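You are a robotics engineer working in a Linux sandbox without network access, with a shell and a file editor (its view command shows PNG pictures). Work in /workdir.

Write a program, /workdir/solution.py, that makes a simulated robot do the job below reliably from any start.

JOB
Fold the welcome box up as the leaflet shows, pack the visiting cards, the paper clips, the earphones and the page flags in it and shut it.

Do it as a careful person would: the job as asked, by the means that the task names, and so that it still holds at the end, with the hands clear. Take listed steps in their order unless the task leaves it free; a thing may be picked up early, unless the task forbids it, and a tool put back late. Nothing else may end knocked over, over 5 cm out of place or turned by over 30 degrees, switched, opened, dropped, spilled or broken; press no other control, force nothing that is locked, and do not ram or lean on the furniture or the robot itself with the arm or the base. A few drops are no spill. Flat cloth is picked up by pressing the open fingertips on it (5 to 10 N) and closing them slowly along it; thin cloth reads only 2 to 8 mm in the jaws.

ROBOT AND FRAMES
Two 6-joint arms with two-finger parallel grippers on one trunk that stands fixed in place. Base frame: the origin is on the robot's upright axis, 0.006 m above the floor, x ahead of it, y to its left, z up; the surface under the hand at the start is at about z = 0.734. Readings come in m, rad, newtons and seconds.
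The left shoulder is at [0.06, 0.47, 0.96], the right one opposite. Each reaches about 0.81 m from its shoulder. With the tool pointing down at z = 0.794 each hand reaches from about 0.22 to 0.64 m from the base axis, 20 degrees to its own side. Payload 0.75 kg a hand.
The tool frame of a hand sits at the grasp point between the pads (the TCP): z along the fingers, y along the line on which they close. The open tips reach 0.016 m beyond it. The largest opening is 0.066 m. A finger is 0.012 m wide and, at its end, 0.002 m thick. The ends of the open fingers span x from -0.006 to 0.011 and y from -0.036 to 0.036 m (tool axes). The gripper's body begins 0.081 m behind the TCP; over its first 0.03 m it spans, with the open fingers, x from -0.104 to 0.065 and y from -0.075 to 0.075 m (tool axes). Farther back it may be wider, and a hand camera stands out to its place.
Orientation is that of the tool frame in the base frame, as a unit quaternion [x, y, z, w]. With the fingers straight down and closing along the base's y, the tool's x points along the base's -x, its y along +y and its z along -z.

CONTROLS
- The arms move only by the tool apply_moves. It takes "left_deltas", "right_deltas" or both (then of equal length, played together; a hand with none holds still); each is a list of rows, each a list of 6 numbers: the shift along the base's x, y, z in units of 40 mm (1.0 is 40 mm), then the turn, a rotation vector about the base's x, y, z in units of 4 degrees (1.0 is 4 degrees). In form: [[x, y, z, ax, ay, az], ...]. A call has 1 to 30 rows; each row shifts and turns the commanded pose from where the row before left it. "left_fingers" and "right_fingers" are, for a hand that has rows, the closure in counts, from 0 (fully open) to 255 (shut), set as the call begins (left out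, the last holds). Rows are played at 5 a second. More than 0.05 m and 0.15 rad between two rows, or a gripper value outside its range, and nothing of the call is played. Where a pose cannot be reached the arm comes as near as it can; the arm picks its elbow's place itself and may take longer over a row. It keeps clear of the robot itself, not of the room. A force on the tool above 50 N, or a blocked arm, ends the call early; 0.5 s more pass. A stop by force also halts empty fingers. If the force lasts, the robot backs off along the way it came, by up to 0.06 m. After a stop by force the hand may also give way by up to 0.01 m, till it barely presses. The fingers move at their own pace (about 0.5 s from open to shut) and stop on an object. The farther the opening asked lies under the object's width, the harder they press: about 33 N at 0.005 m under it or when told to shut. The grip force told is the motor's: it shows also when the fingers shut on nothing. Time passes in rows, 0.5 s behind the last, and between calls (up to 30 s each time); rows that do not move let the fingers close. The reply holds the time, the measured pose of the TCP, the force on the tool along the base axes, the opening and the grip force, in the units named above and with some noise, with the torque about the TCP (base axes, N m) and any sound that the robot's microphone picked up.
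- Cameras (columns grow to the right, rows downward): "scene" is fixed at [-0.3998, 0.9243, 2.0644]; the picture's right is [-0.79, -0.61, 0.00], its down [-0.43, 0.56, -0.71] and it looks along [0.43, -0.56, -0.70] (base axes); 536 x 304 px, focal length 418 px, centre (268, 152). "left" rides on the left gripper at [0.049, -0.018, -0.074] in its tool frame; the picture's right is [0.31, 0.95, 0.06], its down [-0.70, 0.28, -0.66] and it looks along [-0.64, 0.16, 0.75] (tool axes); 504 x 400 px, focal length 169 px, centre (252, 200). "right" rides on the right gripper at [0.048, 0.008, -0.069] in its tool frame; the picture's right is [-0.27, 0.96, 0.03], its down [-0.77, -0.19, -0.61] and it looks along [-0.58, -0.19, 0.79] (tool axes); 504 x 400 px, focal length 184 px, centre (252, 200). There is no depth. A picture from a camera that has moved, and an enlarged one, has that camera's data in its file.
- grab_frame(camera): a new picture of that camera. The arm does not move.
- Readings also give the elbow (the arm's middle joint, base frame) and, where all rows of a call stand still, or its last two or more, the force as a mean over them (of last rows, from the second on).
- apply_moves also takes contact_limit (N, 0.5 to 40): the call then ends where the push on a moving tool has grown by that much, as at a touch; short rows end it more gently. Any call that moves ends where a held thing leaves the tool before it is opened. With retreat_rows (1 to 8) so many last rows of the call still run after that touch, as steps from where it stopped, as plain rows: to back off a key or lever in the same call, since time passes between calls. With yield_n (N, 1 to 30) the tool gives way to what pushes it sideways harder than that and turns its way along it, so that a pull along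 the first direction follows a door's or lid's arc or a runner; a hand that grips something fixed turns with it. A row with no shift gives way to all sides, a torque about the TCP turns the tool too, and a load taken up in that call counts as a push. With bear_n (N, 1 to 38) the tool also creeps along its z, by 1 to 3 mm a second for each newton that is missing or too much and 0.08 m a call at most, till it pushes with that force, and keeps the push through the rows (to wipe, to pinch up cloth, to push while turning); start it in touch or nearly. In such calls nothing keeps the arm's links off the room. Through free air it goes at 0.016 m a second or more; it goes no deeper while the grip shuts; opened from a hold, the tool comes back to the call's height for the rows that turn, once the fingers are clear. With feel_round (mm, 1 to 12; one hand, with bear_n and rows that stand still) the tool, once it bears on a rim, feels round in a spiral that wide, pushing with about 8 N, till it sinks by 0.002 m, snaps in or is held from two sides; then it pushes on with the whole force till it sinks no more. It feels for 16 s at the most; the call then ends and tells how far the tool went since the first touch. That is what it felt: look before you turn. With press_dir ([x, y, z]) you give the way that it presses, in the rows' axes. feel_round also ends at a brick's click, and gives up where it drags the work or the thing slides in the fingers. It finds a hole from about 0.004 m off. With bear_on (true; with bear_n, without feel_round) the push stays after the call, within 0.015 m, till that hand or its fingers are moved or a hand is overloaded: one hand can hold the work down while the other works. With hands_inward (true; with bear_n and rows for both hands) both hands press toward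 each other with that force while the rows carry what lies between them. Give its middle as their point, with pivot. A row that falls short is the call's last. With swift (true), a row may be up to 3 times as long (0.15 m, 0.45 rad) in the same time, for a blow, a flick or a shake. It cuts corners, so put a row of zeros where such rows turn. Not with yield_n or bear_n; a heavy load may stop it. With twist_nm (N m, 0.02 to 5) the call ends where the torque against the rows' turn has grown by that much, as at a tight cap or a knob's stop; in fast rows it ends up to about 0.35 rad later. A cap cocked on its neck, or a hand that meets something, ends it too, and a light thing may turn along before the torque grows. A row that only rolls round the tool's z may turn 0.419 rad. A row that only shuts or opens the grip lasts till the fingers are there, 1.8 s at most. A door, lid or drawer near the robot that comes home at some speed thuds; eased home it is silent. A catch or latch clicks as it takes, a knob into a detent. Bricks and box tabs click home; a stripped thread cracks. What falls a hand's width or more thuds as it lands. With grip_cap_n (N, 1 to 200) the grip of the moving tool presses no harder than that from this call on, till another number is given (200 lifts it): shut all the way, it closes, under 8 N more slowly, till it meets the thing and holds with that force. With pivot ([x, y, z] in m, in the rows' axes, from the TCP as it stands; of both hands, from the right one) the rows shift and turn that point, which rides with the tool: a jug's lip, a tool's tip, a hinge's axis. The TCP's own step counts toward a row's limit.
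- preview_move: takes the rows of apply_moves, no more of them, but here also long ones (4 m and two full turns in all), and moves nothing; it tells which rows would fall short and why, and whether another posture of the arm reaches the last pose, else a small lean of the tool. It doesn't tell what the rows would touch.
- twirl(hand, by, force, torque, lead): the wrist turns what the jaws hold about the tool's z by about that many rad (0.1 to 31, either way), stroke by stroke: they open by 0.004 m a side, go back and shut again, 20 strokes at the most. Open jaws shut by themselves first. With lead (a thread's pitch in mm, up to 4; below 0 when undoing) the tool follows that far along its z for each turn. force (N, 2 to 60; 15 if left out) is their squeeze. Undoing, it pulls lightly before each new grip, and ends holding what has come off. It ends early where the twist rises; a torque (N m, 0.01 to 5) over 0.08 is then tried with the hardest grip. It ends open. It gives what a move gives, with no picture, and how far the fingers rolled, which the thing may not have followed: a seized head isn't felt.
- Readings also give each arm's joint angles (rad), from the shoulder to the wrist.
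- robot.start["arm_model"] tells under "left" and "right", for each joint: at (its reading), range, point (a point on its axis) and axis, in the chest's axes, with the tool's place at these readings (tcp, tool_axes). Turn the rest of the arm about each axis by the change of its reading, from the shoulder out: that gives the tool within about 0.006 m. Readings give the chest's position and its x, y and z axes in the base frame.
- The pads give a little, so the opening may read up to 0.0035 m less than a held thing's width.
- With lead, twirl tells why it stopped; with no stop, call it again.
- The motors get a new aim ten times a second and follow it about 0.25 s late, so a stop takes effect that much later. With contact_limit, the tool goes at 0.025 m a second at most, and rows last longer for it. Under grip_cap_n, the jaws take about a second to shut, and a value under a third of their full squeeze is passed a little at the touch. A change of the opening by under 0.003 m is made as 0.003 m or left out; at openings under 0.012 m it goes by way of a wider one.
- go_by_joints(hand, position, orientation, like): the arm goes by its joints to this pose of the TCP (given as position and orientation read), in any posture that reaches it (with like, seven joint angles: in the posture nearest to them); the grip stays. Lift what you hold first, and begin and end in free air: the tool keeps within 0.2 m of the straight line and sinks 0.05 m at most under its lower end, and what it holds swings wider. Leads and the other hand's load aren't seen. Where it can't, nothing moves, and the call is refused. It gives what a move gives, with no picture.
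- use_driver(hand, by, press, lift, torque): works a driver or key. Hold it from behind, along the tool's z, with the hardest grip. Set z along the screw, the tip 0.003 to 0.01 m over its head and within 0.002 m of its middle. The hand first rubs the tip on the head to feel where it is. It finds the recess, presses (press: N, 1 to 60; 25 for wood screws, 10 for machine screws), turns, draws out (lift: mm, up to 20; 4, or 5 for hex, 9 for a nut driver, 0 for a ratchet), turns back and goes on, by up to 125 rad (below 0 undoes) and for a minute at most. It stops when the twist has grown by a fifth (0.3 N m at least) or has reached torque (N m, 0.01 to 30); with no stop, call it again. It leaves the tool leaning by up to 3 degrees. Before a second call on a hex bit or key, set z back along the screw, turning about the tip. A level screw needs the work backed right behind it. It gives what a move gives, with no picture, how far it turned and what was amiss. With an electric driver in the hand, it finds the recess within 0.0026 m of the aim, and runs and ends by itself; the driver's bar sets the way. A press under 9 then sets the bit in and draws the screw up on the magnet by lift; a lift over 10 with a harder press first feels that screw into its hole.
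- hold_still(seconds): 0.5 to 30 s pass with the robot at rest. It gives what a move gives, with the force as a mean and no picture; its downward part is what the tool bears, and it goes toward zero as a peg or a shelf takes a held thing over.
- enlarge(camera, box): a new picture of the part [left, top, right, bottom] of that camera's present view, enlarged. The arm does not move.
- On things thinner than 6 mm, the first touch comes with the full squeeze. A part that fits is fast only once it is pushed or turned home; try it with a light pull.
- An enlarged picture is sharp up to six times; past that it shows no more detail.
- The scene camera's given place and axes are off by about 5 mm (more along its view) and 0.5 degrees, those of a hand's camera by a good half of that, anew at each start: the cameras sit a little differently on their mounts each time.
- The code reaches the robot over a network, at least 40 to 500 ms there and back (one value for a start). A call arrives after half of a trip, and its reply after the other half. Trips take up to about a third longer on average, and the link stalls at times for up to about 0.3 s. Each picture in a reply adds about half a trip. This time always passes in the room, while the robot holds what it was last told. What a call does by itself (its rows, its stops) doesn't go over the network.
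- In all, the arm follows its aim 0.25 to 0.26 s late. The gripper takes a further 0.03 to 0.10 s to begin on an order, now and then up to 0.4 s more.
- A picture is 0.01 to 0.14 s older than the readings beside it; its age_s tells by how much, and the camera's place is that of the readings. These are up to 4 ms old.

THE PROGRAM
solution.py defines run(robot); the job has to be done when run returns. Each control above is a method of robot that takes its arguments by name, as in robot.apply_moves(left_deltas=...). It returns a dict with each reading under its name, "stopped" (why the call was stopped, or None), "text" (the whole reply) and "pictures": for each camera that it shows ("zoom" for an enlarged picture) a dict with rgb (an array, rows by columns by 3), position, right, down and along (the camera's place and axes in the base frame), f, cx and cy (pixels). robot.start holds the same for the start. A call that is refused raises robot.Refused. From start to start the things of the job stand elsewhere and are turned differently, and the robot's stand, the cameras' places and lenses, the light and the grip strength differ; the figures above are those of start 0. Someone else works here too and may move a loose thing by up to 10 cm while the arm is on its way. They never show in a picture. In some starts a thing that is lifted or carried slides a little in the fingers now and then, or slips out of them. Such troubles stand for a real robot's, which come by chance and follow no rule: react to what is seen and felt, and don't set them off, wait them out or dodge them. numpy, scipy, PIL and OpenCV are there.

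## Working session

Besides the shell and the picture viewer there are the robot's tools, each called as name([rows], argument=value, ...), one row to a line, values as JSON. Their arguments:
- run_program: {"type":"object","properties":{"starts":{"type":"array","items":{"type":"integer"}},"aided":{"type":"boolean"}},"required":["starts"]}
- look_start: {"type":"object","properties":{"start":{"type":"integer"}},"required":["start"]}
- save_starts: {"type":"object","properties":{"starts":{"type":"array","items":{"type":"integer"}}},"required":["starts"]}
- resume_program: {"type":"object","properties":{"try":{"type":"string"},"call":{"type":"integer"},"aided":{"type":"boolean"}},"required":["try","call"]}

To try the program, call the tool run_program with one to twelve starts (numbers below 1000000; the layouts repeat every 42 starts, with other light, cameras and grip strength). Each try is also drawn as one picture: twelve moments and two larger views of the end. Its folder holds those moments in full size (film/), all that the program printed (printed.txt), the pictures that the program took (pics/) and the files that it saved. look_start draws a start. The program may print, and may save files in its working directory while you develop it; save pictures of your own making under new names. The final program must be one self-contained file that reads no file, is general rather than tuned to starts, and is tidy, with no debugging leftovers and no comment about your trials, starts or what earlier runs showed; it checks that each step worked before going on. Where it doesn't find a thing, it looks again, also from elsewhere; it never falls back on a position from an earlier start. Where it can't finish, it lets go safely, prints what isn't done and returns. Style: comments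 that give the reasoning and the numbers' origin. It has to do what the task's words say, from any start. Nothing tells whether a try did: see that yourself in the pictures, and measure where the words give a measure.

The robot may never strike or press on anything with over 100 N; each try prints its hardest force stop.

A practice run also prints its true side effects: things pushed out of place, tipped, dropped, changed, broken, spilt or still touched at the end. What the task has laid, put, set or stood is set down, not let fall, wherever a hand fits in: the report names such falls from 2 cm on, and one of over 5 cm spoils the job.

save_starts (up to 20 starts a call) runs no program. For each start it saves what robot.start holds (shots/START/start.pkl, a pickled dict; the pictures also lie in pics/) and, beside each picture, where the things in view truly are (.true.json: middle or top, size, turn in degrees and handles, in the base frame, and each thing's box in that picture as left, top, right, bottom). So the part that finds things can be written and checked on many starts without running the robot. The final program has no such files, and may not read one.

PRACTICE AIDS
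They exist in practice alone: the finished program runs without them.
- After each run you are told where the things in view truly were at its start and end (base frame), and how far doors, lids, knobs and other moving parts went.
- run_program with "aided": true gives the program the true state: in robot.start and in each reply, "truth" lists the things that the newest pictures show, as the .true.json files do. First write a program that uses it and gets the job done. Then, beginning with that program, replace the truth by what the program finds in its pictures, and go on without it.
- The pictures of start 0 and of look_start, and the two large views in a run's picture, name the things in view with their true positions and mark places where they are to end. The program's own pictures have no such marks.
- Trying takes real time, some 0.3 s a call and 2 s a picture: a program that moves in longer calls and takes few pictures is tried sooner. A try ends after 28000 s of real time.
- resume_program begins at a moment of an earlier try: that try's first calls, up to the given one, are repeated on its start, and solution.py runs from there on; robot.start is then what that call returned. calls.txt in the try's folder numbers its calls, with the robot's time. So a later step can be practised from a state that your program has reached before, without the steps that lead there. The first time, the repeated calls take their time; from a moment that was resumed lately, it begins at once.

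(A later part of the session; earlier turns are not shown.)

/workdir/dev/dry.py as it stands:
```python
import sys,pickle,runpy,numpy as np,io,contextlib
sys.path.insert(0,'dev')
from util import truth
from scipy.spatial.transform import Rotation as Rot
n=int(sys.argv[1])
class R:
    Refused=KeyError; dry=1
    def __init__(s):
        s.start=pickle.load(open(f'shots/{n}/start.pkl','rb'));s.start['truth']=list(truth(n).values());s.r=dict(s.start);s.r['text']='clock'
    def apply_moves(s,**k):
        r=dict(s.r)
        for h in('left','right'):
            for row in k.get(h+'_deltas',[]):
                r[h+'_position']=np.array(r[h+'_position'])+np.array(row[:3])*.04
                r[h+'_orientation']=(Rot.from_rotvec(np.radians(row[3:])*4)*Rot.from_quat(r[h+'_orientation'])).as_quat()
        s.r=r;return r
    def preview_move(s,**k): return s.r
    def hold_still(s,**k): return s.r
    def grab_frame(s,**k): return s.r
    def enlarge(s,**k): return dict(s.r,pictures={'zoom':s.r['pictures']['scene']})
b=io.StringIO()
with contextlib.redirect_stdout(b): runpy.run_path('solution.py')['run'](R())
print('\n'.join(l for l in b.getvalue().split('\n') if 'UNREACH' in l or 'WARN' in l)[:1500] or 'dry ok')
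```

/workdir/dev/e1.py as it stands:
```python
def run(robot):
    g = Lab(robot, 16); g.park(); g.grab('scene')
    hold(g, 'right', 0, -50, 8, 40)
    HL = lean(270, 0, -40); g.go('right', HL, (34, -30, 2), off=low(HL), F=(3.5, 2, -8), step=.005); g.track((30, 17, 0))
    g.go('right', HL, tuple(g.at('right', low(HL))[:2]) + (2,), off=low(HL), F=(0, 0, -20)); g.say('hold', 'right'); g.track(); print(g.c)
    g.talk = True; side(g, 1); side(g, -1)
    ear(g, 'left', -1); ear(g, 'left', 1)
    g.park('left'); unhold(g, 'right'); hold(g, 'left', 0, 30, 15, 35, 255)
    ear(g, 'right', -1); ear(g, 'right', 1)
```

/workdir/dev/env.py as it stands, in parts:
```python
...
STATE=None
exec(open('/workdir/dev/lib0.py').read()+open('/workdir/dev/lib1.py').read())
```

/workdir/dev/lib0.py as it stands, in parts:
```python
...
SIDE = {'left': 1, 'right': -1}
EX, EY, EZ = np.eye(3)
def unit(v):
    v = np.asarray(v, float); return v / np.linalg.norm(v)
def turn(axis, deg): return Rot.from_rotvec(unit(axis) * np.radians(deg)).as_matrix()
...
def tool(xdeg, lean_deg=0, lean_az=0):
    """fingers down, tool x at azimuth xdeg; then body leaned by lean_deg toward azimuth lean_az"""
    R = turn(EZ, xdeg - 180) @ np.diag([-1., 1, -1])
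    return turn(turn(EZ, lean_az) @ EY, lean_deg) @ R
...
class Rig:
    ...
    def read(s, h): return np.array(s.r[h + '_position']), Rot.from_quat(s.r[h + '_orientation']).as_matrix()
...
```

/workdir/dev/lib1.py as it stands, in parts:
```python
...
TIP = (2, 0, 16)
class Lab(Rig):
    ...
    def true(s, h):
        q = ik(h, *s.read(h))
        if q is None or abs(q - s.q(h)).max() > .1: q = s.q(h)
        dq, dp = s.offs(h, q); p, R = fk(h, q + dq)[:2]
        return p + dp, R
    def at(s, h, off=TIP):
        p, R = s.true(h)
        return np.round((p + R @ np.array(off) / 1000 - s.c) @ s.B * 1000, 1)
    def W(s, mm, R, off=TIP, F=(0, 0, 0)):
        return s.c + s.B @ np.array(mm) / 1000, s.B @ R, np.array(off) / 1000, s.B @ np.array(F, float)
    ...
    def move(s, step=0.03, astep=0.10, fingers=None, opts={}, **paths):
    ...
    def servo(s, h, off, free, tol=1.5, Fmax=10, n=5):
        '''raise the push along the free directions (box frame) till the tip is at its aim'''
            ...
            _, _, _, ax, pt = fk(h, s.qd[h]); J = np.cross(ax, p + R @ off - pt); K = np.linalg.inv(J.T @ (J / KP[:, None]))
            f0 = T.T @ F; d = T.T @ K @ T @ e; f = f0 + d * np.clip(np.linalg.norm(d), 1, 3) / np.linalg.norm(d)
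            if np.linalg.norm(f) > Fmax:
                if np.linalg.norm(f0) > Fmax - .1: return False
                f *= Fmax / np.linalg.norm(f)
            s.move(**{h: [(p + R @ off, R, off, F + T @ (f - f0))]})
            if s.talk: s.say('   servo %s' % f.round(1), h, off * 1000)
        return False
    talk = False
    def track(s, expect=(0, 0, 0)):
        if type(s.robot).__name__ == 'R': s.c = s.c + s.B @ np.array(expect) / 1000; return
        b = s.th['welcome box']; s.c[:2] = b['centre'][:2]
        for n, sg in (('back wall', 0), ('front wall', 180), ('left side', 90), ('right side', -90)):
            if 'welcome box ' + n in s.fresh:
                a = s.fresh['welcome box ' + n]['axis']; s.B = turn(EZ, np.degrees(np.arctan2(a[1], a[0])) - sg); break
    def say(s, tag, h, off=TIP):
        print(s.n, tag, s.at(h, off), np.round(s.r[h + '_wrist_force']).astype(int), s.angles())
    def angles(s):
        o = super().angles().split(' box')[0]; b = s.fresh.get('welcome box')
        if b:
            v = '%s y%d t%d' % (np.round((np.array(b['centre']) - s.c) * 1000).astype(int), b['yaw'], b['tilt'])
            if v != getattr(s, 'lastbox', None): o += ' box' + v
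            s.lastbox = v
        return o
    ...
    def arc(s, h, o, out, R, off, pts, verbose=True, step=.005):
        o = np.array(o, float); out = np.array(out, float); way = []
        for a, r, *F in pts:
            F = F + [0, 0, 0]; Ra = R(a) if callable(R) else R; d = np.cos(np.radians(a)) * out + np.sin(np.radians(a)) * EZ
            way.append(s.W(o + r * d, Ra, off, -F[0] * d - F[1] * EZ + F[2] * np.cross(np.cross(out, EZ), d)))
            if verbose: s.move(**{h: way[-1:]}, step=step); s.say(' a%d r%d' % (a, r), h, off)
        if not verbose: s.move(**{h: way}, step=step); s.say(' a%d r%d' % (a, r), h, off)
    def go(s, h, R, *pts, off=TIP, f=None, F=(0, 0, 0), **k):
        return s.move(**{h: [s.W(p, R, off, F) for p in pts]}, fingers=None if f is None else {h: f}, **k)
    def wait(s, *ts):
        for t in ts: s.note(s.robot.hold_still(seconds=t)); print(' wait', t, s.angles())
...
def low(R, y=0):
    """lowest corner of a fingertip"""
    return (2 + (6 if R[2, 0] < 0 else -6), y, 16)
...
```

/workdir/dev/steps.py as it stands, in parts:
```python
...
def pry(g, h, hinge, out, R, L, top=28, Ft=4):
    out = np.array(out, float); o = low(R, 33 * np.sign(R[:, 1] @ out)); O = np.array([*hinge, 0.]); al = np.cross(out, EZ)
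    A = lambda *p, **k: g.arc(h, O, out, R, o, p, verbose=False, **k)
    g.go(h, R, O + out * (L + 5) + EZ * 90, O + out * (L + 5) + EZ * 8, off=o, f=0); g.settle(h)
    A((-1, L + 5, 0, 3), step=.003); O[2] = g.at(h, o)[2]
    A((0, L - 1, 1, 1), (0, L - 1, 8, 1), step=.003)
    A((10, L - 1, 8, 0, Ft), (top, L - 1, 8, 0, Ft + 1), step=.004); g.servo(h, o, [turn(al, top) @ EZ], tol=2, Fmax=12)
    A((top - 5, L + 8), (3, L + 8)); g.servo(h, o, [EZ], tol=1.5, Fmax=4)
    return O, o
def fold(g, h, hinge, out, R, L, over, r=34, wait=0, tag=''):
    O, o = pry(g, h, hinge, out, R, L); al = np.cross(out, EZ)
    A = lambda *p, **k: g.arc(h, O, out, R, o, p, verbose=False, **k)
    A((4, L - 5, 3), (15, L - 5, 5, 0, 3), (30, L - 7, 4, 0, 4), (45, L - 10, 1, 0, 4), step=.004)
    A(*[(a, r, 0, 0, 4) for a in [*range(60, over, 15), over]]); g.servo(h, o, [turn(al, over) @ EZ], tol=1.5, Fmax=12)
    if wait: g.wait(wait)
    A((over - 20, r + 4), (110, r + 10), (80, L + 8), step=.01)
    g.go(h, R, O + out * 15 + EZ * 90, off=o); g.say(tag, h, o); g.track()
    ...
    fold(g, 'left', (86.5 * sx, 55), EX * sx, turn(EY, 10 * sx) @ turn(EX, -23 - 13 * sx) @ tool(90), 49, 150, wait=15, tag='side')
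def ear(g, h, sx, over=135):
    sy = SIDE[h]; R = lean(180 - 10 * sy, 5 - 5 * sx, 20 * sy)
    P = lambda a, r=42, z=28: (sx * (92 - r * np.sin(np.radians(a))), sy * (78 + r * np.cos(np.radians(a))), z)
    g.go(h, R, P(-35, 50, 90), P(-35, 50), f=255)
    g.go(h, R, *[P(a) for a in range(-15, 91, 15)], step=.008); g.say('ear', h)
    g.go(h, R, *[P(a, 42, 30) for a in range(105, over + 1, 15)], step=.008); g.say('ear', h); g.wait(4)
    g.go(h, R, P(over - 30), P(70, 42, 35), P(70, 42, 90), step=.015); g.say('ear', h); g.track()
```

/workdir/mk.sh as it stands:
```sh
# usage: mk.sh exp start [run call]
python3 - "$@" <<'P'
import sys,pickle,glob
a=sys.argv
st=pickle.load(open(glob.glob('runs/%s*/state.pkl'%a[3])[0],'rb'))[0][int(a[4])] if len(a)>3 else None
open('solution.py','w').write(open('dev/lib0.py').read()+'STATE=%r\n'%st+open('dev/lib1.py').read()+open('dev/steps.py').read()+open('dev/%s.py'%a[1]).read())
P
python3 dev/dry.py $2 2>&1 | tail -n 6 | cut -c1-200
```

```bash
cd /workdir && cat > p.sh <<'E'
# head of the newest printed.txt (the part that run_program's reply cuts off)
f=$(ls -d runs/*/ | tail -n 1)printed.txt; head -c -1950 $f | tail -n ${1:-60}
E
sh p.sh
```

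```text
5 hold [  1.6 -50.3   0.9] [-2 -3 11]  box[1 1 1] y-2 t0
7 hold [  4.7 -47.5   4.6] [-5 -2 22]  box[1 0 1] y-1 t0
[0.397  0.006  0.7478]
11  a-1 r54 [140.6  56.1  -0.4] [-12   9   9]  box[0 0 1] y-1 t0
12  a0 r48 [133.6  57.9  -0.3] [18 -4 -4]  box[-1  1  1] y0 t0
13  a28 r48 [125.5  64.8  18.6] [19 -3 -5] RS22 box[-3  3  1] y2 t0
14  a3 r57 [141.9  54.    0.8] [-10   6   3] RS5
15    servo [1.4] [144.6  52.2   2.6] [0 0 1] RS5
16  a45 r39 [114.8  58.5  26.1] [15 -6 -6] RS37 box[-7  5  1] y5 t0
17  a150 r34 [59.2 55.  21.6] [ 3  0 11] RS131 RF-4
18    servo [6.8] [57.5 55.  20.3] [ 6  1 14] RS134 RF-12
19    servo [8.6] [57.1 55.  20. ] [ 1  3 15] RS135 RF-14 RB-2
20    servo [10.1] [56.7 55.  19.5] [ 4  1 14] RS137 RF-17 RB-4
21    servo [11.4] [55.8 54.8 19. ] [ 6 -1 15] RS139 RF-22 RB-7
 wait 15 RS140 RF-24 RB-12
23  a80 r57 [94.2 55.8 53.4] [-8  5  1] RS84 RF-11 RB-1
24 side [99.1 55.  87.7] [-1  1 -4] RS84 RF-11 RB-1
30  a-1 r54 [-141.7   57.9   -1.1] [-1  4 10] RS84 RF-11 box[0 0 1] y5 t0
31  a0 r48 [-141.5   57.4   -1.2] [-15  11  10] RS84 RF-11 box[-3 -1  1] y6 t0
32  a28 r48 [-132.1   57.2   17.5] [-11   2  -6] LS22 RS84 RF-11 box[-1 -1  1] y5 t0
33    servo [8.] [-131.2   57.4   20.3] [-14   5  -5] LS25 RS84 RF-11
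34    servo [10.1] [-129.9   57.    22.2] [-14   6  -3] LS28 RS84 RF-11
35  a3 r57 [-142.7   55.2    1.4] [ 1 -1  3] LS8 RS84 RF-11
36  a45 r39 [-126.4   56.2   22.9] [-10   4  -4] LS35 RS84 RF-11
37  a150 r34 [-59.6  49.6  21.8] [-8  6 12] LS129 RS83 LF-13 RF-11 RB-1 box[ 8 -5  1] y3 t0
38    servo [7.] [-59.3  49.6  21.7] [-10   7  16] LS130 RS83 LF-15 RF-11 RB-1
39    servo [10.] [-58.8  49.7  21.1] [-8  1 16] LS132 RS83 LF-21 RF-11 RB-1
40    servo [12.] [-56.7  49.6  19.2] [-8  1 16] LS138 RS83 LF-38 RF-11 LB-5 RB-1
 wait 15 LS138 RS83 LF-38 RF-11 LB-6 RB-1 box[ 8 -5  1] y2 t0
42  a80 r57 [-96.3  55.7  53.6] [ 5 -7 -2] LS82 RS83 LF-20 RF-11 LB-1
43 side [-101.8   55.1   87.8] [ 0  0 -4] LS82 RS83 LF-20 RF-11 LB-1 RB-1
45 ear [-65.7  84.3  24.3] [-15  18  11] LS117 RS83 LF-20 RF-11 LB17 FW2 BW-8 box[10 -4  4] y0 t2
46 ear [-64.2  49.2  28.3] [-5  5  2] LS113 RS83 LF-20 RF-11 LB3 FW1 box[ 18 -10   1] y
```

```bash
cd /workdir
python3 - <<'E'
s=open('/workdir/dev/lib1.py').read()
s=s.replace("""    talk = False
""","""    def comply(s, h, off, dirs, limit=12, n=7, tol=.4):
        T = s.B @ np.array([unit(v) for v in dirs]).T; off = np.array(off) / 1000; gone = 0
        for i in range(n):
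            p, R, F = s.aim[h]; pt_, Rt = s.true(h); e = T @ T.T @ (pt_ + Rt @ off - p - R @ off); gone = gone + e
            if np.linalg.norm(e) < tol / 1000: return True
            if np.linalg.norm(gone) > limit / 1000: return False
            s.move(**{h: [(p + R @ off + e, R, off, F)]})
            if s.talk: s.say('   comply', h, off * 1000)
    talk = False
""")
open('/workdir/dev/lib1.py','w').write(s)
s=open('/workdir/dev/steps.py').read()
s=s.replace("""    A((0, L - 1, 1, 1), (0, L - 1, 8, 1), step=.003)
    A((10, L - 1, 8, 0, Ft), (top, L - 1, 8, 0, Ft + 1)""","""    A((0, L + 4, 8, 3), step=.003); g.comply(h, o, [out]); O += out * (out @ (g.at(h, o) - O) - L)
    A((10, L, 8, 0, Ft), (top, L, 8, 0, Ft + 1)""").replace("top=28","top=32")
s=s.replace("tol=1.5, Fmax=12)\n    if wait","tol=2, Fmax=6)\n    if wait").replace("49, 150","49, 142")
a=s.index("def ear")
s=s[:a]+"""def ear(g, h, sx, over=135):
    sy = SIDE[h]
    R = lambda a: turn(EY, 10 * sx * np.clip(1.5 - a / 90, 0, 1)) @ turn(EX, -sy * (18 + 10 * sx)) @ tool(90 * sy + sx * sy * np.clip(15 + a / 2, 10, 45))
    o = (3, 15 * np.sign(R(0)[0, 1]) * sx, 16)
    P = lambda a, r=50, z=13: g.W((sx * (90 - r * np.sin(np.radians(a))), sy * (78 + r * np.cos(np.radians(a))), z), R(a), o)
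    g.move(**{h: [P(-14, 52, 90), P(-14, 52)]}, fingers={h: 140})
    for a in (15, 30, 45, 60): g.move(**{h: [P(a, 50, 13 + a / 10)]}, step=.008); g.say('ear%d' % a, h, o)
    g.move(**{h: [P(75, 47, 23), P(90, 44, 26)] + [P(a, 42, 28) for a in range(105, over + 1, 15)]}, step=.008); g.say('ear', h, o); g.wait(4)
    g.move(**{h: [P(over - 30, 42, 28), P(80, 42, 35), P(75, 42, 90)]}, step=.015); g.say('ear', h, o); g.track()
"""
open('/workdir/dev/steps.py','w').write(s)
E
sed -i 's/F=(0, 0, -20)); g.say/F=(0, 0, -28)); g.say/' dev/e1.py; sh mk.sh e1 16
```

```text
WARN 21 hands 80 table 22 platform 10 [array([-117.,   50.,   29.]), array([  4., -51.,  19.])]
WARN 22 hands 76 table 22 platform 11 [array([-115.,   50.,   25.]), array([  4., -51.,  19.])]
WARN 53 hands 9 table 31 platform 68 [array([-0., 33., 20.]), array([-41., -62.,  45.])]
WARN 55 hands 4 table 31 platform 67 [array([-0., 33., 20.]), array([-47., -47.,  46.])]
```

```bash
cd /workdir && sed -i 's/-sy \* (18 + 10 \* sx))/-sy * (28 if sx > 0 else 8 + a \/ 10))/' dev/steps.py && sh mk.sh e1 16
```

```text
WARN 21 hands 80 table 22 platform 10 [array([-117.,   50.,   29.]), array([  4., -51.,  19.])]
WARN 22 hands 76 table 22 platform 11 [array([-115.,   50.,   25.]), array([  4., -51.,  19.])]
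WARN 53 hands 11 table 31 platform 74 [array([-0., 33., 20.]), array([-52., -42.,  48.])]
```

run_program(starts=[16], aided=true)

```text
start 16: the program ran to its end; ended at 185 s after 83 calls; force stops 0; side effects: welcome is still touched; picture: runs/020_start16/film.png
truly, at the start (base frame, m): welcome box middle [0.366, -0.017, 0.749], turned -2.0 degrees; visiting cards middle [0.567, 0.383, 0.758], turned -18.0 degrees; welcome box inside top [0.366, -0.015, 0.751], turned -2.0 degrees; paper clips middle [0.58, -0.365, 0.757], turned 79.0 degrees; earphones middle [0.421, -0.372, 0.759], turned 132.0 degrees; page flags middle [0.61, 0.256, 0.756], turned 101.0 degrees; welcome box back wall middle [0.371, 0.089, 0.749], turned to -0.0 degrees (shut 90.0, open 0.0); welcome box left back ear middle [0.26, 0.093, 0.749], turned to 0.0 degrees (shut 90.0, open 0.0); welcome box lid middle [0.375, 0.19, 0.749], turned to 0.0 degrees (shut 90.0, open 0.0); welcome box left lid wing middle [0.274, 0.197, 0.749], turned to 0.0 degrees (shut 90.0, open 0.0); welcome box left side middle [0.255, -0.013, 0.749], turned to 0.0 degrees (shut 90.0, open 0.0); welcome box right back ear middle [0.482, 0.084, 0.749], turned to 0.0 degrees (shut 90.0, open 0.0); welcome box right lid wing middle [0.476, 0.189, 0.749], turned to 0.0 degrees (shut 90.0, open 0.0); welcome box lid flap middle [0.379, 0.286, 0.749], turned to 0.0 degrees (shut 90.0, open 0.0); welcome box inner wall middle [0.36, -0.179, 0.749], turned to 0.0 degrees (shut 90.0, open 0.0); welcome box wall top middle [0.361, -0.151, 0.749], turned to -0.0 degrees (shut 90.0, open 0.0)
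truly, at the end (base frame, m): welcome box middle [0.394, 0.004, 0.749], turned 2.0 degrees; visiting cards middle [0.567, 0.383, 0.758], turned -18.0 degrees; welcome box inside top [0.394, 0.006, 0.751], turned 2.0 degrees; paper clips middle [0.58, -0.365, 0.757], turned 79.0 degrees; earphones middle [0.421, -0.372, 0.759], turned 132.0 degrees; page flags middle [0.61, 0.256, 0.756], turned 101.0 degrees; welcome box back wall middle [0.39, 0.11, 0.749], turned to 0.0 degrees (shut 90.0, open 0.0); welcome box left back ear middle [0.319, 0.084, 0.782], turned to 80.1 degrees (shut 90.0, open 0.0); welcome box right back ear middle [0.464, 0.09, 0.783], turned to 80.8 degrees (shut 90.0, open 0.0); welcome box left side middle [0.298, 0.001, 0.772], turned to 66.4 degrees (shut 90.0, open 0.0); welcome box right side middle [0.492, 0.008, 0.771], turned to 62.9 degrees (shut 90.0, open 0.0); welcome box right front ear middle [0.498, -0.099, 0.77], turned to -5.1 degrees (shut 90.0, open 0.0); welcome box front wall middle [0.398, -0.102, 0.749], turned to 0.0 degrees (shut 90.0, open 0.0); welcome box wall top middle [0.399, -0.13, 0.749], turned to -0.0 degrees (shut 90.0, open 0.0); welcome box inner wall middle [0.4, -0.157, 0.749], turned to -0.0 degrees (shut 90.0, open 0.0); welcome box left front ear middle [0.297, -0.107, 0.77], turned to -9.8 degrees (shut 90.0, open 0.0)
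truly, parts that move: welcome box back wall turns from 90 (shut) to 0 (open) degrees: -0 at the start, -0 to 0.2 on the way, 0 at the end; welcome box left back ear turns from 90 (shut) to 0 (open) degrees: 0 at the start, -8.3 to 139.5 on the way, 80.1 at the end; welcome box lid turns from 90 (shut) to 0 (open) degrees: 0 at the start, 0 to 0 on the way, -0 at the end; welcome box left lid wing turns from 90 (shut) to 0 (open) degrees: 0 at the start, 0 to 0 on the way, 0 at the end; welcome box left side turns from 90 (shut) to 0 (open) degrees: 0 at the start, 0 to 138.5 on the way, 66.4 at the end; welcome box right back ear turns from 90 (shut) to 0 (open) degrees: 0 at the start, 0 to 140.7 on the way, 80.8 at the end; welcome box right lid wing turns from 90 (shut) to 0 (open) degrees: 0 at the start, 0 to 0 on the way, 0 at the end; welcome box lid flap turns from 90 (shut) to 0 (open) degrees: 0 at the start, 0 to 0 on the way, 0 at the end
box[-1 -1  1] y3 t0
39    servo [3.] [-143.1   56.7   -1.3] [1 0 2] LS15 RS78 RF-7
40    servo [4.] [-143.1   56.7   -1.3] [0 4 1] LS15 RS78 RF-7
41  a45 r39 [-120.9   53.9   24.3] [-7  2 -5] LS45 RS78 RF-7
42  a142 r34 [-64.   51.2  23.8] [-10   9  15] LS135 RS78 LF-18 RF-7 LB-1
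43    servo [6.] [-63.   51.1  23.1] [-13  10  17] LS137 RS78 LF-24 RF-7 LB-4
 wait 15 LS138 RS78 LF-28 RF-7 LB-8 box[ 0 -1  1] y2 t0
45  a80 r57 [-97.3  55.6  53.1] [ 4 -7 -3] LS82 RS78 LF-13 RF-7 LB-1
46 side [-103.2   55.8   86.2] [ 0  0 -3] LS82 RS78 LF-13 RF-7 LB-1
48 ear15 [-79.6 125.   11.1] [-6  5  3] LS82 RS78 LF-13 RF-7 LB13 box[0 0 1] y2 t0
49 ear30 [-67.8 120.6  12.4] [-4  5  1] LS82 RS78 LF-13 RF-7 LB27
50 ear45 [-57.4 113.7  13.6] [-5  6  2] LS82 RS78 LF-13 RF-7 LB42
51 ear60 [-49.1 104.1  15.5] [-6  6  1] LS81 RS78 LF-13 RF-7 LB59
52 ear [-59.   49.1  25.1] [-4  6  2] LS71 RS78 LF-13 RF-7 LB139
 wait 4 LS71 RS78 LF-13 RF-7 LB140
54 ear [-49.   89.7  88.7] [ 0  1 -4] LS71 RS78 LF-13 RF-7 LB80
56 ear15 [ 79.  126.2  14.3] [ 8 -4 -4] LS71 RS78 RF-7 RB15
57 ear30 [ 67.6 123.   15.7] [ 8 -3 -4] LS71 RS78 RF-7 RB28
58 ear45 [ 57.3 115.6  16.6] [ 8 -3 -3] LS71 RS79 LF-13 RF-7 RB43
59 ear60 [ 48.6 105.   17.7] [ 7 -4 -4] LS71 RS79 LF-13 RF-7 LB80 RB60
60 ear [59.7 48.6 24.7] [-6  6  2] LS71 RS71 LF-13 RF-7 LB80 RB140
 wait 4 LS71 RS71 LF-13 RF-7 LB80 RB141
62 ear [47.5 88.3 88.9] [-1  0 -4] LS71 RS71 LF-13 RF-7 LB80 RB81
67 hold [ 0.9 28.   1.8] [-3  6 21] LS71 RS71 LF-13 RF-7 LB80 RB81 box[ 1 -2  1] y2 t0
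69 ear15 [ -76.6 -126.2   13.1] [-4 -4  1] LS66 RS71 LF-10 RF-7 LB80 RB81 box[-1  0  1] y2 t0
70 ear30 [ -64.2 -120.2   14.4] [-3 -3  2] LS66 RS71 LF-10 RF-7 LB80 RB81
71 ear45 [ -55.8 -112.7   15.8] [-4 -4  1] LS66 RS71 LF-10 RF-7 LB80 RB81
72 ear60 [ -47.6 -102.6   16.7] [-4 -4  2] LS66 RS71 LF-10 RF-7 LB80 RB81
73 ear [-59.8 -48.6  26.5] [-3 -5  1] LS66 RS71 LF-10 RF-7 LB80 RB81
 wait 4 LS66 RS71 LF-10 RF-7 LB80 RB81
75 ear [-48.4 -89.1  89.4] [ 0  0 -4] LS66 RS71 LF-10 RF-7 LB80 RB81
77 ear15 [  77.4 -127.1   13. ] [ 9  4 -3] LS66 RS63 LF-10 RF-5 LB80 RB81 box[ 1 -1  1] y2 t0
78 ear30 [  64.8 -121.7   14.5] [ 8  4 -3] LS66 RS63 LF-10 RF-5 LB80 RB81
79 ear45 [  54.7 -114.4   15.9] [ 7  4 -4] LS66 RS63 LF-10 RF-5 LB80 RB81
80 ear60 [  47.1 -104.1   17.2] [ 8  5 -4] LS66 RS63 LF-10 RF-5 LB80 RB81
81 ear [ 61.7 -49.2  26.1] [-7 -6  1] LS66 RS63 LF-10 RF-5 LB80 RB81
 wait 4 LS66 RS63 LF-10 RF-5 LB80 RB81
83 ear [ 49.2 -88.5  90. ] [ 2  3 -4] LS66 RS63 LF-10 RF-5 LB80 RB81
```

```bash
cd /workdir && sh p.sh
```

```text
5 hold [  1.3 -50.5   1. ] [-3 -6 12]  box[1 0 1] y-2 t0
7 hold [  4.6 -47.3   4.8] [-6 -3 27]  box[0 0 1] y0 t0
[0.396  0.005  0.7478]
10  a-1 r54 [142.1  55.3  -0.5] [-4  6  6] 
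11  a0 r53 [135.2  55.1  -0.2] [17 -6 -2] 
12    comply [133.2  57.6  -0.2] [18 -5 -3]  box[-1  1  1] y1 t0
13    comply [132.4  58.4  -0.4] [21 -7 -3] 
14    comply [132.3  58.6  -0.4] [21 -6 -2] 
15  a32 r49 [122.6  62.7  25.2] [18 -3 -3] RS32 box[-3  2  1] y2 t0
16  a3 r57 [139.5  53.5   1.1] [-9  5  3] RS11
17  a45 r39 [109.6  52.6  30.1] [13 -7 -4] RS54 box[-3  3  1] y2 t0
18  a142 r34 [57.2 50.2 32. ] [ 7 -3  6] RS129 RF-10
19    servo [6.] [56.8 50.1 31.8] [ 8 -6  6] RS130 RF-13
 wait 15 RS132 RF-19 box[-3  3  1] y3 t0
21  a80 r57 [90.6 55.1 52.4] [-9  5  2] RS79 RF-7
22 side [96.6 55.2 87.6] [ 0  0 -4] RS78 RF-7
28  a-1 r54 [-140.9   57.3   -1.3] [-2  2 12] RS78 RF-7 box[0 0 1] y3 t0
29  a0 r53 [-141.3   57.    -1.3] [-13  10  13] RS78 RF-7 box[-1 -1  1] y3 t0
30    comply [-135.8   57.4   -1. ] [-3 -4  0] RS78 RF-7
31    comply [-135.7   57.1   -1.2] [-13  10  11] RS78 RF-7
32  a32 r49 [-131.3   57.1   20.1] [-11   3  -5] LS26 RS78 RF-7
33    servo [8.] [-130.3   56.9   22.4] [-14   6  -3] LS29 RS78 RF-7
34    servo [10.8] [-127.4   56.5   26.7] [-14   7   1] LS35 RS78 RF-7
35    servo [8.8] [-126.8   56.6   27.5] [-14   8   1] LS36 RS78 RF-7
36    servo [5.9] [-126.7   56.5   27.5] [-10   4   2] LS36 RS78 RF-7
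37    servo [3.] [-126.7   56.6   27.5] [-11   6   1] LS36 RS78 RF-7 box[-1 -2  1] y3 t0
38  a3 r57 [-143.    56.6   -1.3] [0 0 3] LS15 RS78 RF-7 box[-1 -1  1] y3 t0
39    servo [3.] [-143.1   56.7   -1.3] [1 0 2] LS15 RS78 RF-7
40    servo [4.] [-143.1   56.7   -1.3] [0 4 1] LS15 RS78 RF-7
41  a45 r39 [-120.9   53.9   24.3] [-7  2 -5] LS45 RS78 RF-7
42  a142 r34 [-64.   51.2  23.8] [-10   9  15] LS135 RS78 LF-18 RF-7 LB-1
43    servo [6.] [-63.   51.1  23.1] [-13  10  17] LS137 RS78 LF-24 RF-7 LB-4
 wait 15 LS138 RS78 LF-28 RF-7 LB-8 box[ 0 -1  1] y2 t0
45  a80 r57 [-97.3  55.6  53.1] [ 4 -7 -3] LS82 RS78 LF-13 RF-7 LB-1
46 side [-103.2   55.8   86.2] [ 0  0 -3] LS82 RS78 LF-13 RF-7 LB-
```

```bash
cd /workdir && python3 - <<'E'
s=open('/workdir/dev/steps.py').read()
a=s.index("def ear")
s=s[:a]+"""def ear(g, h, sx, over=130):
    sy = SIDE[h]
    R = lambda a: turn(EY, 10 * sx * np.clip(1.5 - a / 90, 0, 1)) @ turn(EX, -sy * (28 if sx > 0 else 8 + a / 10)) @ tool(90 * sy + sx * sy * np.clip(15 + a / 2, 0, 45))
    k = np.sign(R(0)[0, 1]) * sx; o = (3, 15 * k, 16)
    P = lambda a, r=50, z=13, o=o: g.W((sx * (90 - r * np.sin(np.radians(a))), sy * (78 + r * np.cos(np.radians(a))), z), R(a), o)
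    g.go(h, R(-30), (126 * sx, 122 * sy, 90), (124 * sx, 122 * sy, 35), (116 * sx, 122 * sy, 14), off=(3, 33 * k, 16), f=0)
    g.move(**{h: [P(-5, 44, 13, (3, 33 * k, 16))]}, step=.008); g.say('ear', h, o)
    g.move(**{h: [P(a, 44 + a / 22, 13 + a / 12) for a in [*range(20, over, 14), over]]}, step=.008, fingers={h: 140}); g.say('ear', h, o); g.wait(4)
    g.move(**{h: [P(over - 30, 48, 28), P(75, 46, 35), P(70, 44, 90)]}, step=.015); g.say('ear', h, o); g.track()
def front(g):
    h = 'right'
    O, o = pry(g, h, (0, -81.6), -EY, turn(EX, 12) @ tool(180), 102.7, top=28, Ft=2)
    R = lambda l: turn(EX, l) @ tool(180)
    g.go(h, R(12), (0, -200, 50), off=o); g.go(h, R(30), (0, -205, 50), f=255); g.go(h, R(30), (0, -195, 4))
    g.arc(h, (0, -81.6, 0), -EY, R(30), TIP, [(2, 98, 2), (15, 97, 3, 0, 2), (30, 94, 2, 0, 2), (45, 90, 1, 0, 2)], verbose=False)
    g.arc(h, (0, -81.6, 0), -EY, R(30), TIP, [(a, 90, 0, 0, 2) for a in (60, 75, 89)])
def roll(g, r=33):
    h = 'right'; R = lambda l: turn(EX, l) @ tool(180); w = 0
    for ph, l in ((20, 30), (40, 28), (60, 25), (80, 22), (100, 18), (120, 12), (135, 7), (150, 3), (165, 0), (180, 0)):
        a = np.radians(ph); y = -81.6 + 6.5 * np.sin(a / 2) + r * np.sin(a) - 2 * np.cos(a); z = 50.8 + 6.5 * np.cos(a / 2) + r * np.cos(a) + 2 * np.sin(a)
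        w = (y + 84) / np.cos(np.radians(l))
        g.go(h, R(l), (0, y, z), off=(3, w / 2, 16), f=int(255 * (1 - w / 66)), step=.004); g.say('roll%d %.0f/%.1f' % (ph, w, g.r[h + '_opening'] * 1000), h, (3, w / 2, 16))
    g.go(h, R(l), *[(0, y, z)] * 3, off=(3, w / 2, 16), f=255, step=.004); g.say('shut %.1f' % (g.r[h + '_opening'] * 1000), h, (3, w / 2, 16))
    g.go(h, R(l), *[(0, y, z)] * 3, (0, y, 100), off=(3, w / 2, 16), f=100); g.say('open', h)
"""
s=s.replace("49, 142","49, 138")
open('/workdir/dev/steps.py','w').write(s)
E
sed -i 's/g.talk = True; //' dev/e1.py; echo "    front(g); roll(g); g.park('right'); g.shot(.25)" >> dev/e1.py;  sh mk.sh e1 16
```

```text
WARN 21 hands 80 table 22 platform 10 [array([-117.,   50.,   29.]), array([  4., -51.,  19.])]
WARN 22 hands 76 table 22 platform 11 [array([-115.,   50.,   25.]), array([  4., -51.,  19.])]
WARN 44 hands 9 table 31 platform 71 [array([-0., 33., 20.]), array([-43., -40.,  43.])]
WARN 69 hands 11 table 31 platform 138 [array([-0., 33., 20.]), array([  3., -69.,  51.])]
WARN 70 hands 8 table 31 platform 138 [array([-0., 33., 20.]), array([  3., -69.,  48.])]
WARN 75 hands 3 table 31 platform 138 [array([-0., 33., 20.]), array([  3., -79.,  61.])]
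```

```bash
cd /workdir && sed -i 's/(135, 7), (150, 3), (165, 0), (180, 0)/(135, 8), (150, 5), (165, 4), (180, 4)/' dev/steps.py && sed -i "s/hold(g, 'left', 0, 30, 15, 35, 255)/hold(g, 'left', 0, 30, 22, 38, 255)/" dev/e1.py && sh mk.sh e1 16
```

```text
WARN 21 hands 80 table 22 platform 10 [array([-117.,   50.,   29.]), array([  4., -51.,  19.])]
WARN 22 hands 76 table 22 platform 11 [array([-115.,   50.,   25.]), array([  4., -51.,  19.])]
```

run_program(starts=[16], aided=true)

```text
start 16: the program ran to its end; ended at 229 s after 104 calls; force stops 0; side effects: welcome is still touched; picture: runs/021_start16/film.png
truly, at the start (base frame, m): welcome box middle [0.366, -0.017, 0.749], turned -2.0 degrees; visiting cards middle [0.567, 0.383, 0.758], turned -18.0 degrees; welcome box inside top [0.366, -0.015, 0.751], turned -2.0 degrees; paper clips middle [0.58, -0.365, 0.757], turned 79.0 degrees; earphones middle [0.421, -0.372, 0.759], turned 132.0 degrees; page flags middle [0.61, 0.256, 0.756], turned 101.0 degrees; welcome box back wall middle [0.371, 0.089, 0.749], turned to -0.0 degrees (shut 90.0, open 0.0); welcome box left back ear middle [0.26, 0.093, 0.749], turned to 0.0 degrees (shut 90.0, open 0.0); welcome box lid middle [0.375, 0.19, 0.749], turned to 0.0 degrees (shut 90.0, open 0.0); welcome box left lid wing middle [0.274, 0.197, 0.749], turned to 0.0 degrees (shut 90.0, open 0.0); welcome box left side middle [0.255, -0.013, 0.749], turned to 0.0 degrees (shut 90.0, open 0.0); welcome box right back ear middle [0.482, 0.084, 0.749], turned to 0.0 degrees (shut 90.0, open 0.0); welcome box right lid wing middle [0.476, 0.189, 0.749], turned to 0.0 degrees (shut 90.0, open 0.0); welcome box lid flap middle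 [0.379, 0.286, 0.749], turned to 0.0 degrees (shut 90.0, open 0.0); welcome box inner wall middle [0.36, -0.179, 0.749], turned to 0.0 degrees (shut 90.0, open 0.0); welcome box wall top middle [0.361, -0.151, 0.749], turned to -0.0 degrees (shut 90.0, open 0.0)
truly, at the end (base frame, m): welcome box middle [0.398, 0.004, 0.749], turned 2.0 degrees; visiting cards middle [0.567, 0.383, 0.758], turned -18.0 degrees; welcome box inside top [0.398, 0.006, 0.751], turned 2.0 degrees; paper clips middle [0.58, -0.365, 0.757], turned 79.0 degrees; earphones middle [0.421, -0.372, 0.759], turned 132.0 degrees; page flags middle [0.61, 0.256, 0.756], turned 101.0 degrees; welcome box back wall middle [0.395, 0.11, 0.749], turned to 0.0 degrees (shut 90.0, open 0.0); welcome box right back ear middle [0.461, 0.089, 0.779], turned to 78.4 degrees (shut 90.0, open 0.0); welcome box left back ear middle [0.326, 0.086, 0.781], turned to 76.5 degrees (shut 90.0, open 0.0); welcome box right side middle [0.489, 0.007, 0.773], turned to 78.6 degrees (shut 90.0, open 0.0); welcome box left side middle [0.303, 0.001, 0.772], turned to 70.2 degrees (shut 90.0, open 0.0); welcome box front wall middle [0.401, -0.092, 0.769], turned to 54.4 degrees (shut 90.0, open 0.0); welcome box right front ear middle [0.464, -0.078, 0.779], turned to 79.6 degrees (shut 90.0, open 0.0); welcome box left front ear middle [0.333, -0.083, 0.782], turned to 77.0 degrees (shut 90.0, open 0.0); welcome box wall top middle [0.401, -0.106, 0.793], turned to 44.3 degrees (shut 90.0, open 0.0); welcome box inner wall middle [0.401, -0.1, 0.819], turned to 2.9 degrees (shut 90.0, open 0.0)
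truly, parts that move: welcome box back wall turns from 90 (shut) to 0 (open) degrees: -0 at the start, -0 to -0 on the way, 0 at the end; welcome box left back ear turns from 90 (shut) to 0 (open) degrees: 0 at the start, 0 to 133.3 on the way, 76.5 at the end; welcome box lid turns from 90 (shut) to 0 (open) degrees: 0 at the start, 0 to 0 on the way, -0 at the end; welcome box left lid wing turns from 90 (shut) to 0 (open) degrees: 0 at the start, 0 to 0 on the way, 0 at the end; welcome box left side turns from 90 (shut) to 0 (open) degrees: 0 at the start, 0 to 118.6 on the way, 70.2 at the end; welcome box right back ear turns from 90 (shut) to 0 (open) degrees: 0 at the start, 0 to 136.5 on the way, 78.4 at the end; welcome box right lid wing turns from 90 (shut) to 0 (open) degrees: 0 at the start, 0 to 0 on the way, 0 at the end; welcome box lid flap turns from 90 (shut) to 0 (open) degrees: 0 at the start, 0 to 0 on the way, 0 at the end
 -3] LS67 RS75 RF-1 LB76 RB78
55 hold [ 1.7 29.9  1.9] [-2  6 27] LS67 RS75 RF-1 LB76 RB78 box[ 0 -2  1] y2 t0
57 ear [ -78.2 -118.4   14.2] [-4 -4  2] LS67 RS75 LF2 RF-1 LB76 RB78 box[0 0 1] y2 t0
58 ear [-50.3 -48.   21.8] [-4 -6  2] LS68 RS75 LF133 RF-1 LB76 RB78
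 wait 4 LS68 RS75 LF134 RF-1 LB76 RB78
60 ear [-47.2 -94.7  88.9] [ 1 -2 -4] LS67 RS75 LF77 RF-1 LB76 RB78
62 ear [  77.  -119.9   16.2] [ 9  4 -4] LS67 RS75 LF77 RF1 LB76 RB78
63 ear [ 52.7 -48.1  21.4] [-7 -6  1] LS67 RS72 LF77 RF135 LB76 RB78 box[1 0 1] y2 t0
 wait 4 LS67 RS72 LF77 RF135 LB76 RB78
65 ear [ 47.3 -93.4  89. ] [ 1  0 -3] LS67 RS72 LF77 RF78 LB76 RB78
71  a-1 r107 [  -2.8 -189.6   -2.8] [-1 -2 10] LS67 RS72 LF77 RF78 LB76 RB78 box[0 0 1] y2 t0
72  a0 r106 [  -2.3 -189.5   -2.6] [-11 -18  14] LS67 RS72 LF77 RF78 LB76 RB78 box[ 0 -1  1] y2 t0
75  a28 r102 [  -1.  -166.7   46.6] [-2 -8 -1] LS67 RS72 LF77 RF78 LB76 RB78 FW10 WT26 IW14
81  a3 r110 [  -2.9 -192.7    1. ] [0 1 2] LS67 RS72 LF77 RF78 LB76 RB78 WT9 IW-1
87  a45 r90 [  -0.4 -148.5   62.8] [ 0 -4 -4] LS67 RS72 LF77 RF78 LB76 RB78 FW21 WT37 IW13
88  a60 r90 [   0.2 -129.2   77.6] [-1 -3 -4] LS67 RS72 LF77 RF78 LB76 RB78 FW38 WT36 IW11
89  a75 r90 [   1.2 -107.5   86.5] [-6 -7  2] LS67 RS72 LF77 RF78 LB76 RB78 FW55 WT34 IW9
90  a89 r90 [  0.7 -84.6  88.9] [-5 -7  2] LS67 RS72 LF81 RF83 LB76 RB78 FW72 WT31 IW8
91 roll20 15/15.2 [  1.7 -73.1  88.6] [-5 -6  3] LS67 RS72 LF86 RF86 LB76 RB78 FW81 WT30 IW7
92 roll40 28/28.0 [  1.9 -60.1  86.2] [-6 -4  4] LS67 RS72 LF94 RF91 LB76 RB78 FW85 WT34 IW10
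93 roll60 37/37.6 [  2.  -48.7  79.5] [-4 -5  5] LS67 RS73 LF104 RF101 LB76 RB78 FW90 WT39 IW12
94 roll80 42/42.0 [  2.  -40.8  71.1] [-3 -3  7] LS70 RS75 LF114 RF108 LB76 RB78 FW92 WT48 IW13
95 roll100 42/42.0 [  2.  -36.1  65.5] [-4 -2 13] LS73 RS78 LF121 RF113 LB76 RB78 FW94 WT53 IW13
96 roll120 38/38.8 [  2.1 -35.6  60.1] [-7 -6 18] LS76 RS77 LF127 RF134 LB76 RB78 FW97 WT57 IW12
97 roll135 33/34.4 [  2.2 -37.1  58.1] [-9 -8 21] LS77 RS76 LF129 RF132 LB76 RB78 FW97 WT57 IW15
98 roll150 27/28.0 [  2.3 -38.5  57.4] [-7 -5 23] LS77 RS77 LF130 RF131 LB76 RB78 FW97 WT58 IW15
99 roll165 19/22.0 [  2.1 -41.4  56. ] [ 0  5 25] LS78 RS78 LF131 RF131 LB76 RB78 FW96 WT62 IW13
100 roll180 11/12.0 [  2.4 -48.4  54.8] [ 4 10 19] LS79 RS79 LF132 RF132 LB76 RB78 FW96 WT64 IW11
101 shut 0.0 [  2.4 -49.3  54.6] [ 1  6 17] LS79 RS80 LF130 RF130 LB76 RB78 FW95 WT67 IW10
102 open [  3.2 -81.9  98.4] [ 0  0 -3] LS70 RS79 LF77 RF80 LB76 RB78 FW54 WT44 IW3
```

```bash
cd /workdir && sh p.sh 27
```

```text
23  a80 r57 [88.8 55.6 52.8] [-8  5  1] RS79 RF-1
24 side [95.2 55.3 88.4] [-1  0 -3] RS78 RF-1
30  a-1 r54 [-140.9   58.    -1.2] [-1  3 10] RS78 RF-1 box[0 0 1] y3 t0
31  a0 r53 [-140.8   57.5   -1.3] [-15  13  13] RS78 RF-1
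33  a32 r49 [-129.5   58.    20.1] [-9  3 -6] LS26 RS78 RF-1
34  a3 r57 [-146.9   55.1    0.4] [ 2 -1  2] LS7 RS78 RF-1
35  a45 r39 [-125.4   56.1   23.7] [-6  1 -5] LS35 RS78 RF-1
36  a138 r34 [-72.   49.6  23.2] [-8  4  7] LS110 RS78 RF-1 box[ 5 -3  1] y2 t0
 wait 15 LS119 RS78 RF-1 box[ 6 -2  1] y2 t0
39  a80 r57 [-101.2   56.7   53.7] [ 3 -6 -4] LS70 RS78 RF-1
40 side [-107.2   56.5   87.8] [ 0  1 -3] LS70 RS78 RF-1
42 ear [-78.7 117.8  15.1] [-4  4  1] LS70 RS78 RF-1 LB1 box[0 0 1] y2 t0
43 ear [-50.9  48.1  21.5] [-3  5  2] LS68 RS78 RF-1 LB133
 wait 4 LS68 RS78 RF-1 LB133
45 ear [-48.6  94.2  88.8] [ 0  0 -4] LS67 RS78 RF-1 LB76
47 ear [ 76.1 118.7  17. ] [ 7 -4 -4] RS78 RF-1
48 ear [50.9 47.  20.6] [-6  6  2] LS67 RS75 RF-1 LB76 RB136
 wait 4 LS67 RS75 RF-1 LB76 RB136
50 ear [47.6 94.3 88.9] [-1  0 -3] LS67 RS75 RF-1 LB76 RB78
55 hold [ 1.7 29.9  1.9] [-2  6 27] LS67 RS75 RF-1 LB76 RB78 box[ 0 -2  1] y2 t0
57 ear [ -78.2 -118.4   14.2] [-4 -4  2] LS67 RS75 LF2 RF-1 LB76 RB78 box[0 0 1] y2 t0
58 ear [-50.3 -48.   21.8] [-4 -6  2] LS68 RS75 LF133 RF-1 LB76 RB78
 wait 4 LS68 RS75 LF134 RF-1 LB76 RB78
60 ear [-47.2 -94.7  88.9] [ 1 -2 -4] LS67 RS75 LF77 RF-1 LB76 RB78
62 ear [  77.  -119.9   16.2] [ 9  4 -4] LS67 RS75 LF77 RF1 LB76 RB78
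63 ear [ 52.7 -48.1  21.4] [-7 -6  1] LS67 RS72 LF77 RF135 LB76 RB78 box[1 0 1] y2 t0
 wait 4 LS67 RS72 LF
```

```bash
cd /workdir
python3 - <<'E'
s=open('/workdir/dev/steps.py').read()
s=s.replace("A(*[(a, r, 0, 0, 4) for a in [*range(60, over, 15), over]]); g.servo(h, o, [turn(al, over) @ EZ], tol=2, Fmax=6)",
"A(*[(a, r, 0, 0, 3) for a in range(60, 121, 15)]); g.track(); A((over, r, 0, 0, 4)); g.servo(h, o, [turn(al, over) @ EZ], tol=1.5, Fmax=10); g.say('over', h, o)")
s=s.replace("over, r=34","over, r=39").replace("49, 138","49, 134").replace("over=130","over=118")
s=s.replace("for a in (60, 75, 89)","for a in (60, 75, 85)")
a=s.index("def roll")
s=s[:a]+"""def roll(g, fw=80, r=36):
    h = 'right'; R = lambda l: turn(EX, l) @ tool(180); D = lambda a: np.array([-np.cos(np.radians(a)), np.sin(np.radians(a))])
    for f, wt, iw, l in ((fw, 35, 10, 30), (fw, 55, 15, 28), (fw, 70, 20, 24), (fw, 80, 30, 20), (fw, 85, 45, 14), (fw + 2, 88, 57, 8), (fw + 5, 90, 68, 5), (88, 90, 80, 4), (90, 90, 90, 4)):
        top = [-81.6, 1.5] + 49.3 * D(f); y, z = top + 6.5 * D(f + wt) + r * D(f + wt + iw) + 2 * D(f + wt + iw - 90)
        w = (y - top[0] + 2.5) / np.cos(np.radians(l))
        g.go(h, R(l), (0, y, z), off=(3, w / 2, 16), f=int(255 * (1 - w / 66)), step=.004); g.say('roll%d %d,%d %.0f/%.0f' % (wt + iw, y, z, w, g.r[h + '_opening'] * 1000), h, (3, w / 2, 16))
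        if g.at(h, (3, w / 2, 16))[2] > z + 22: break
    else: g.go(h, R(l), *[(0, y, z)] * 3, off=(3, w / 2, 16), f=255, step=.004); g.say('shut %.1f' % (g.r[h + '_opening'] * 1000), h, (3, w / 2, 16))
    g.go(h, R(l), (0, y, 100), off=(3, w / 2, 16), f=60, step=.01); g.say('open', h)
"""
open('/workdir/dev/steps.py','w').write(s)
s=open('/workdir/dev/lib1.py').read()
s=s.replace("""        o = super().angles().split(' box')[0]; b""","""        now = super().angles().split(' box')[0].split(); old = getattr(s, 'old', []); s.old = now
        o = ' '.join(a for a in now if a not in old); b""").replace("print(s.n, tag, s.at(h, off), np.round(s.r[h + '_wrist_force']).astype(int), s.angles())","print(s.n, tag, '%.0f,%.0f,%.1f' % tuple(s.at(h, off)), 'F%.0f,%.0f,%.0f' % tuple(s.r[h + '_wrist_force']), s.angles())")
open('/workdir/dev/lib1.py','w').write(s)
E
sh mk.sh e1 16
```

```text
WARN 22 hands 80 table 22 platform 10 [array([-117.,   50.,   29.]), array([  4., -51.,  19.])]
WARN 23 hands 76 table 22 platform 11 [array([-115.,   50.,   25.]), array([  4., -51.,  19.])]
WARN 25 hands 11 table 22 platform 89 [array([-34.,  50.,  50.]), array([  4., -51.,  19.])]
```

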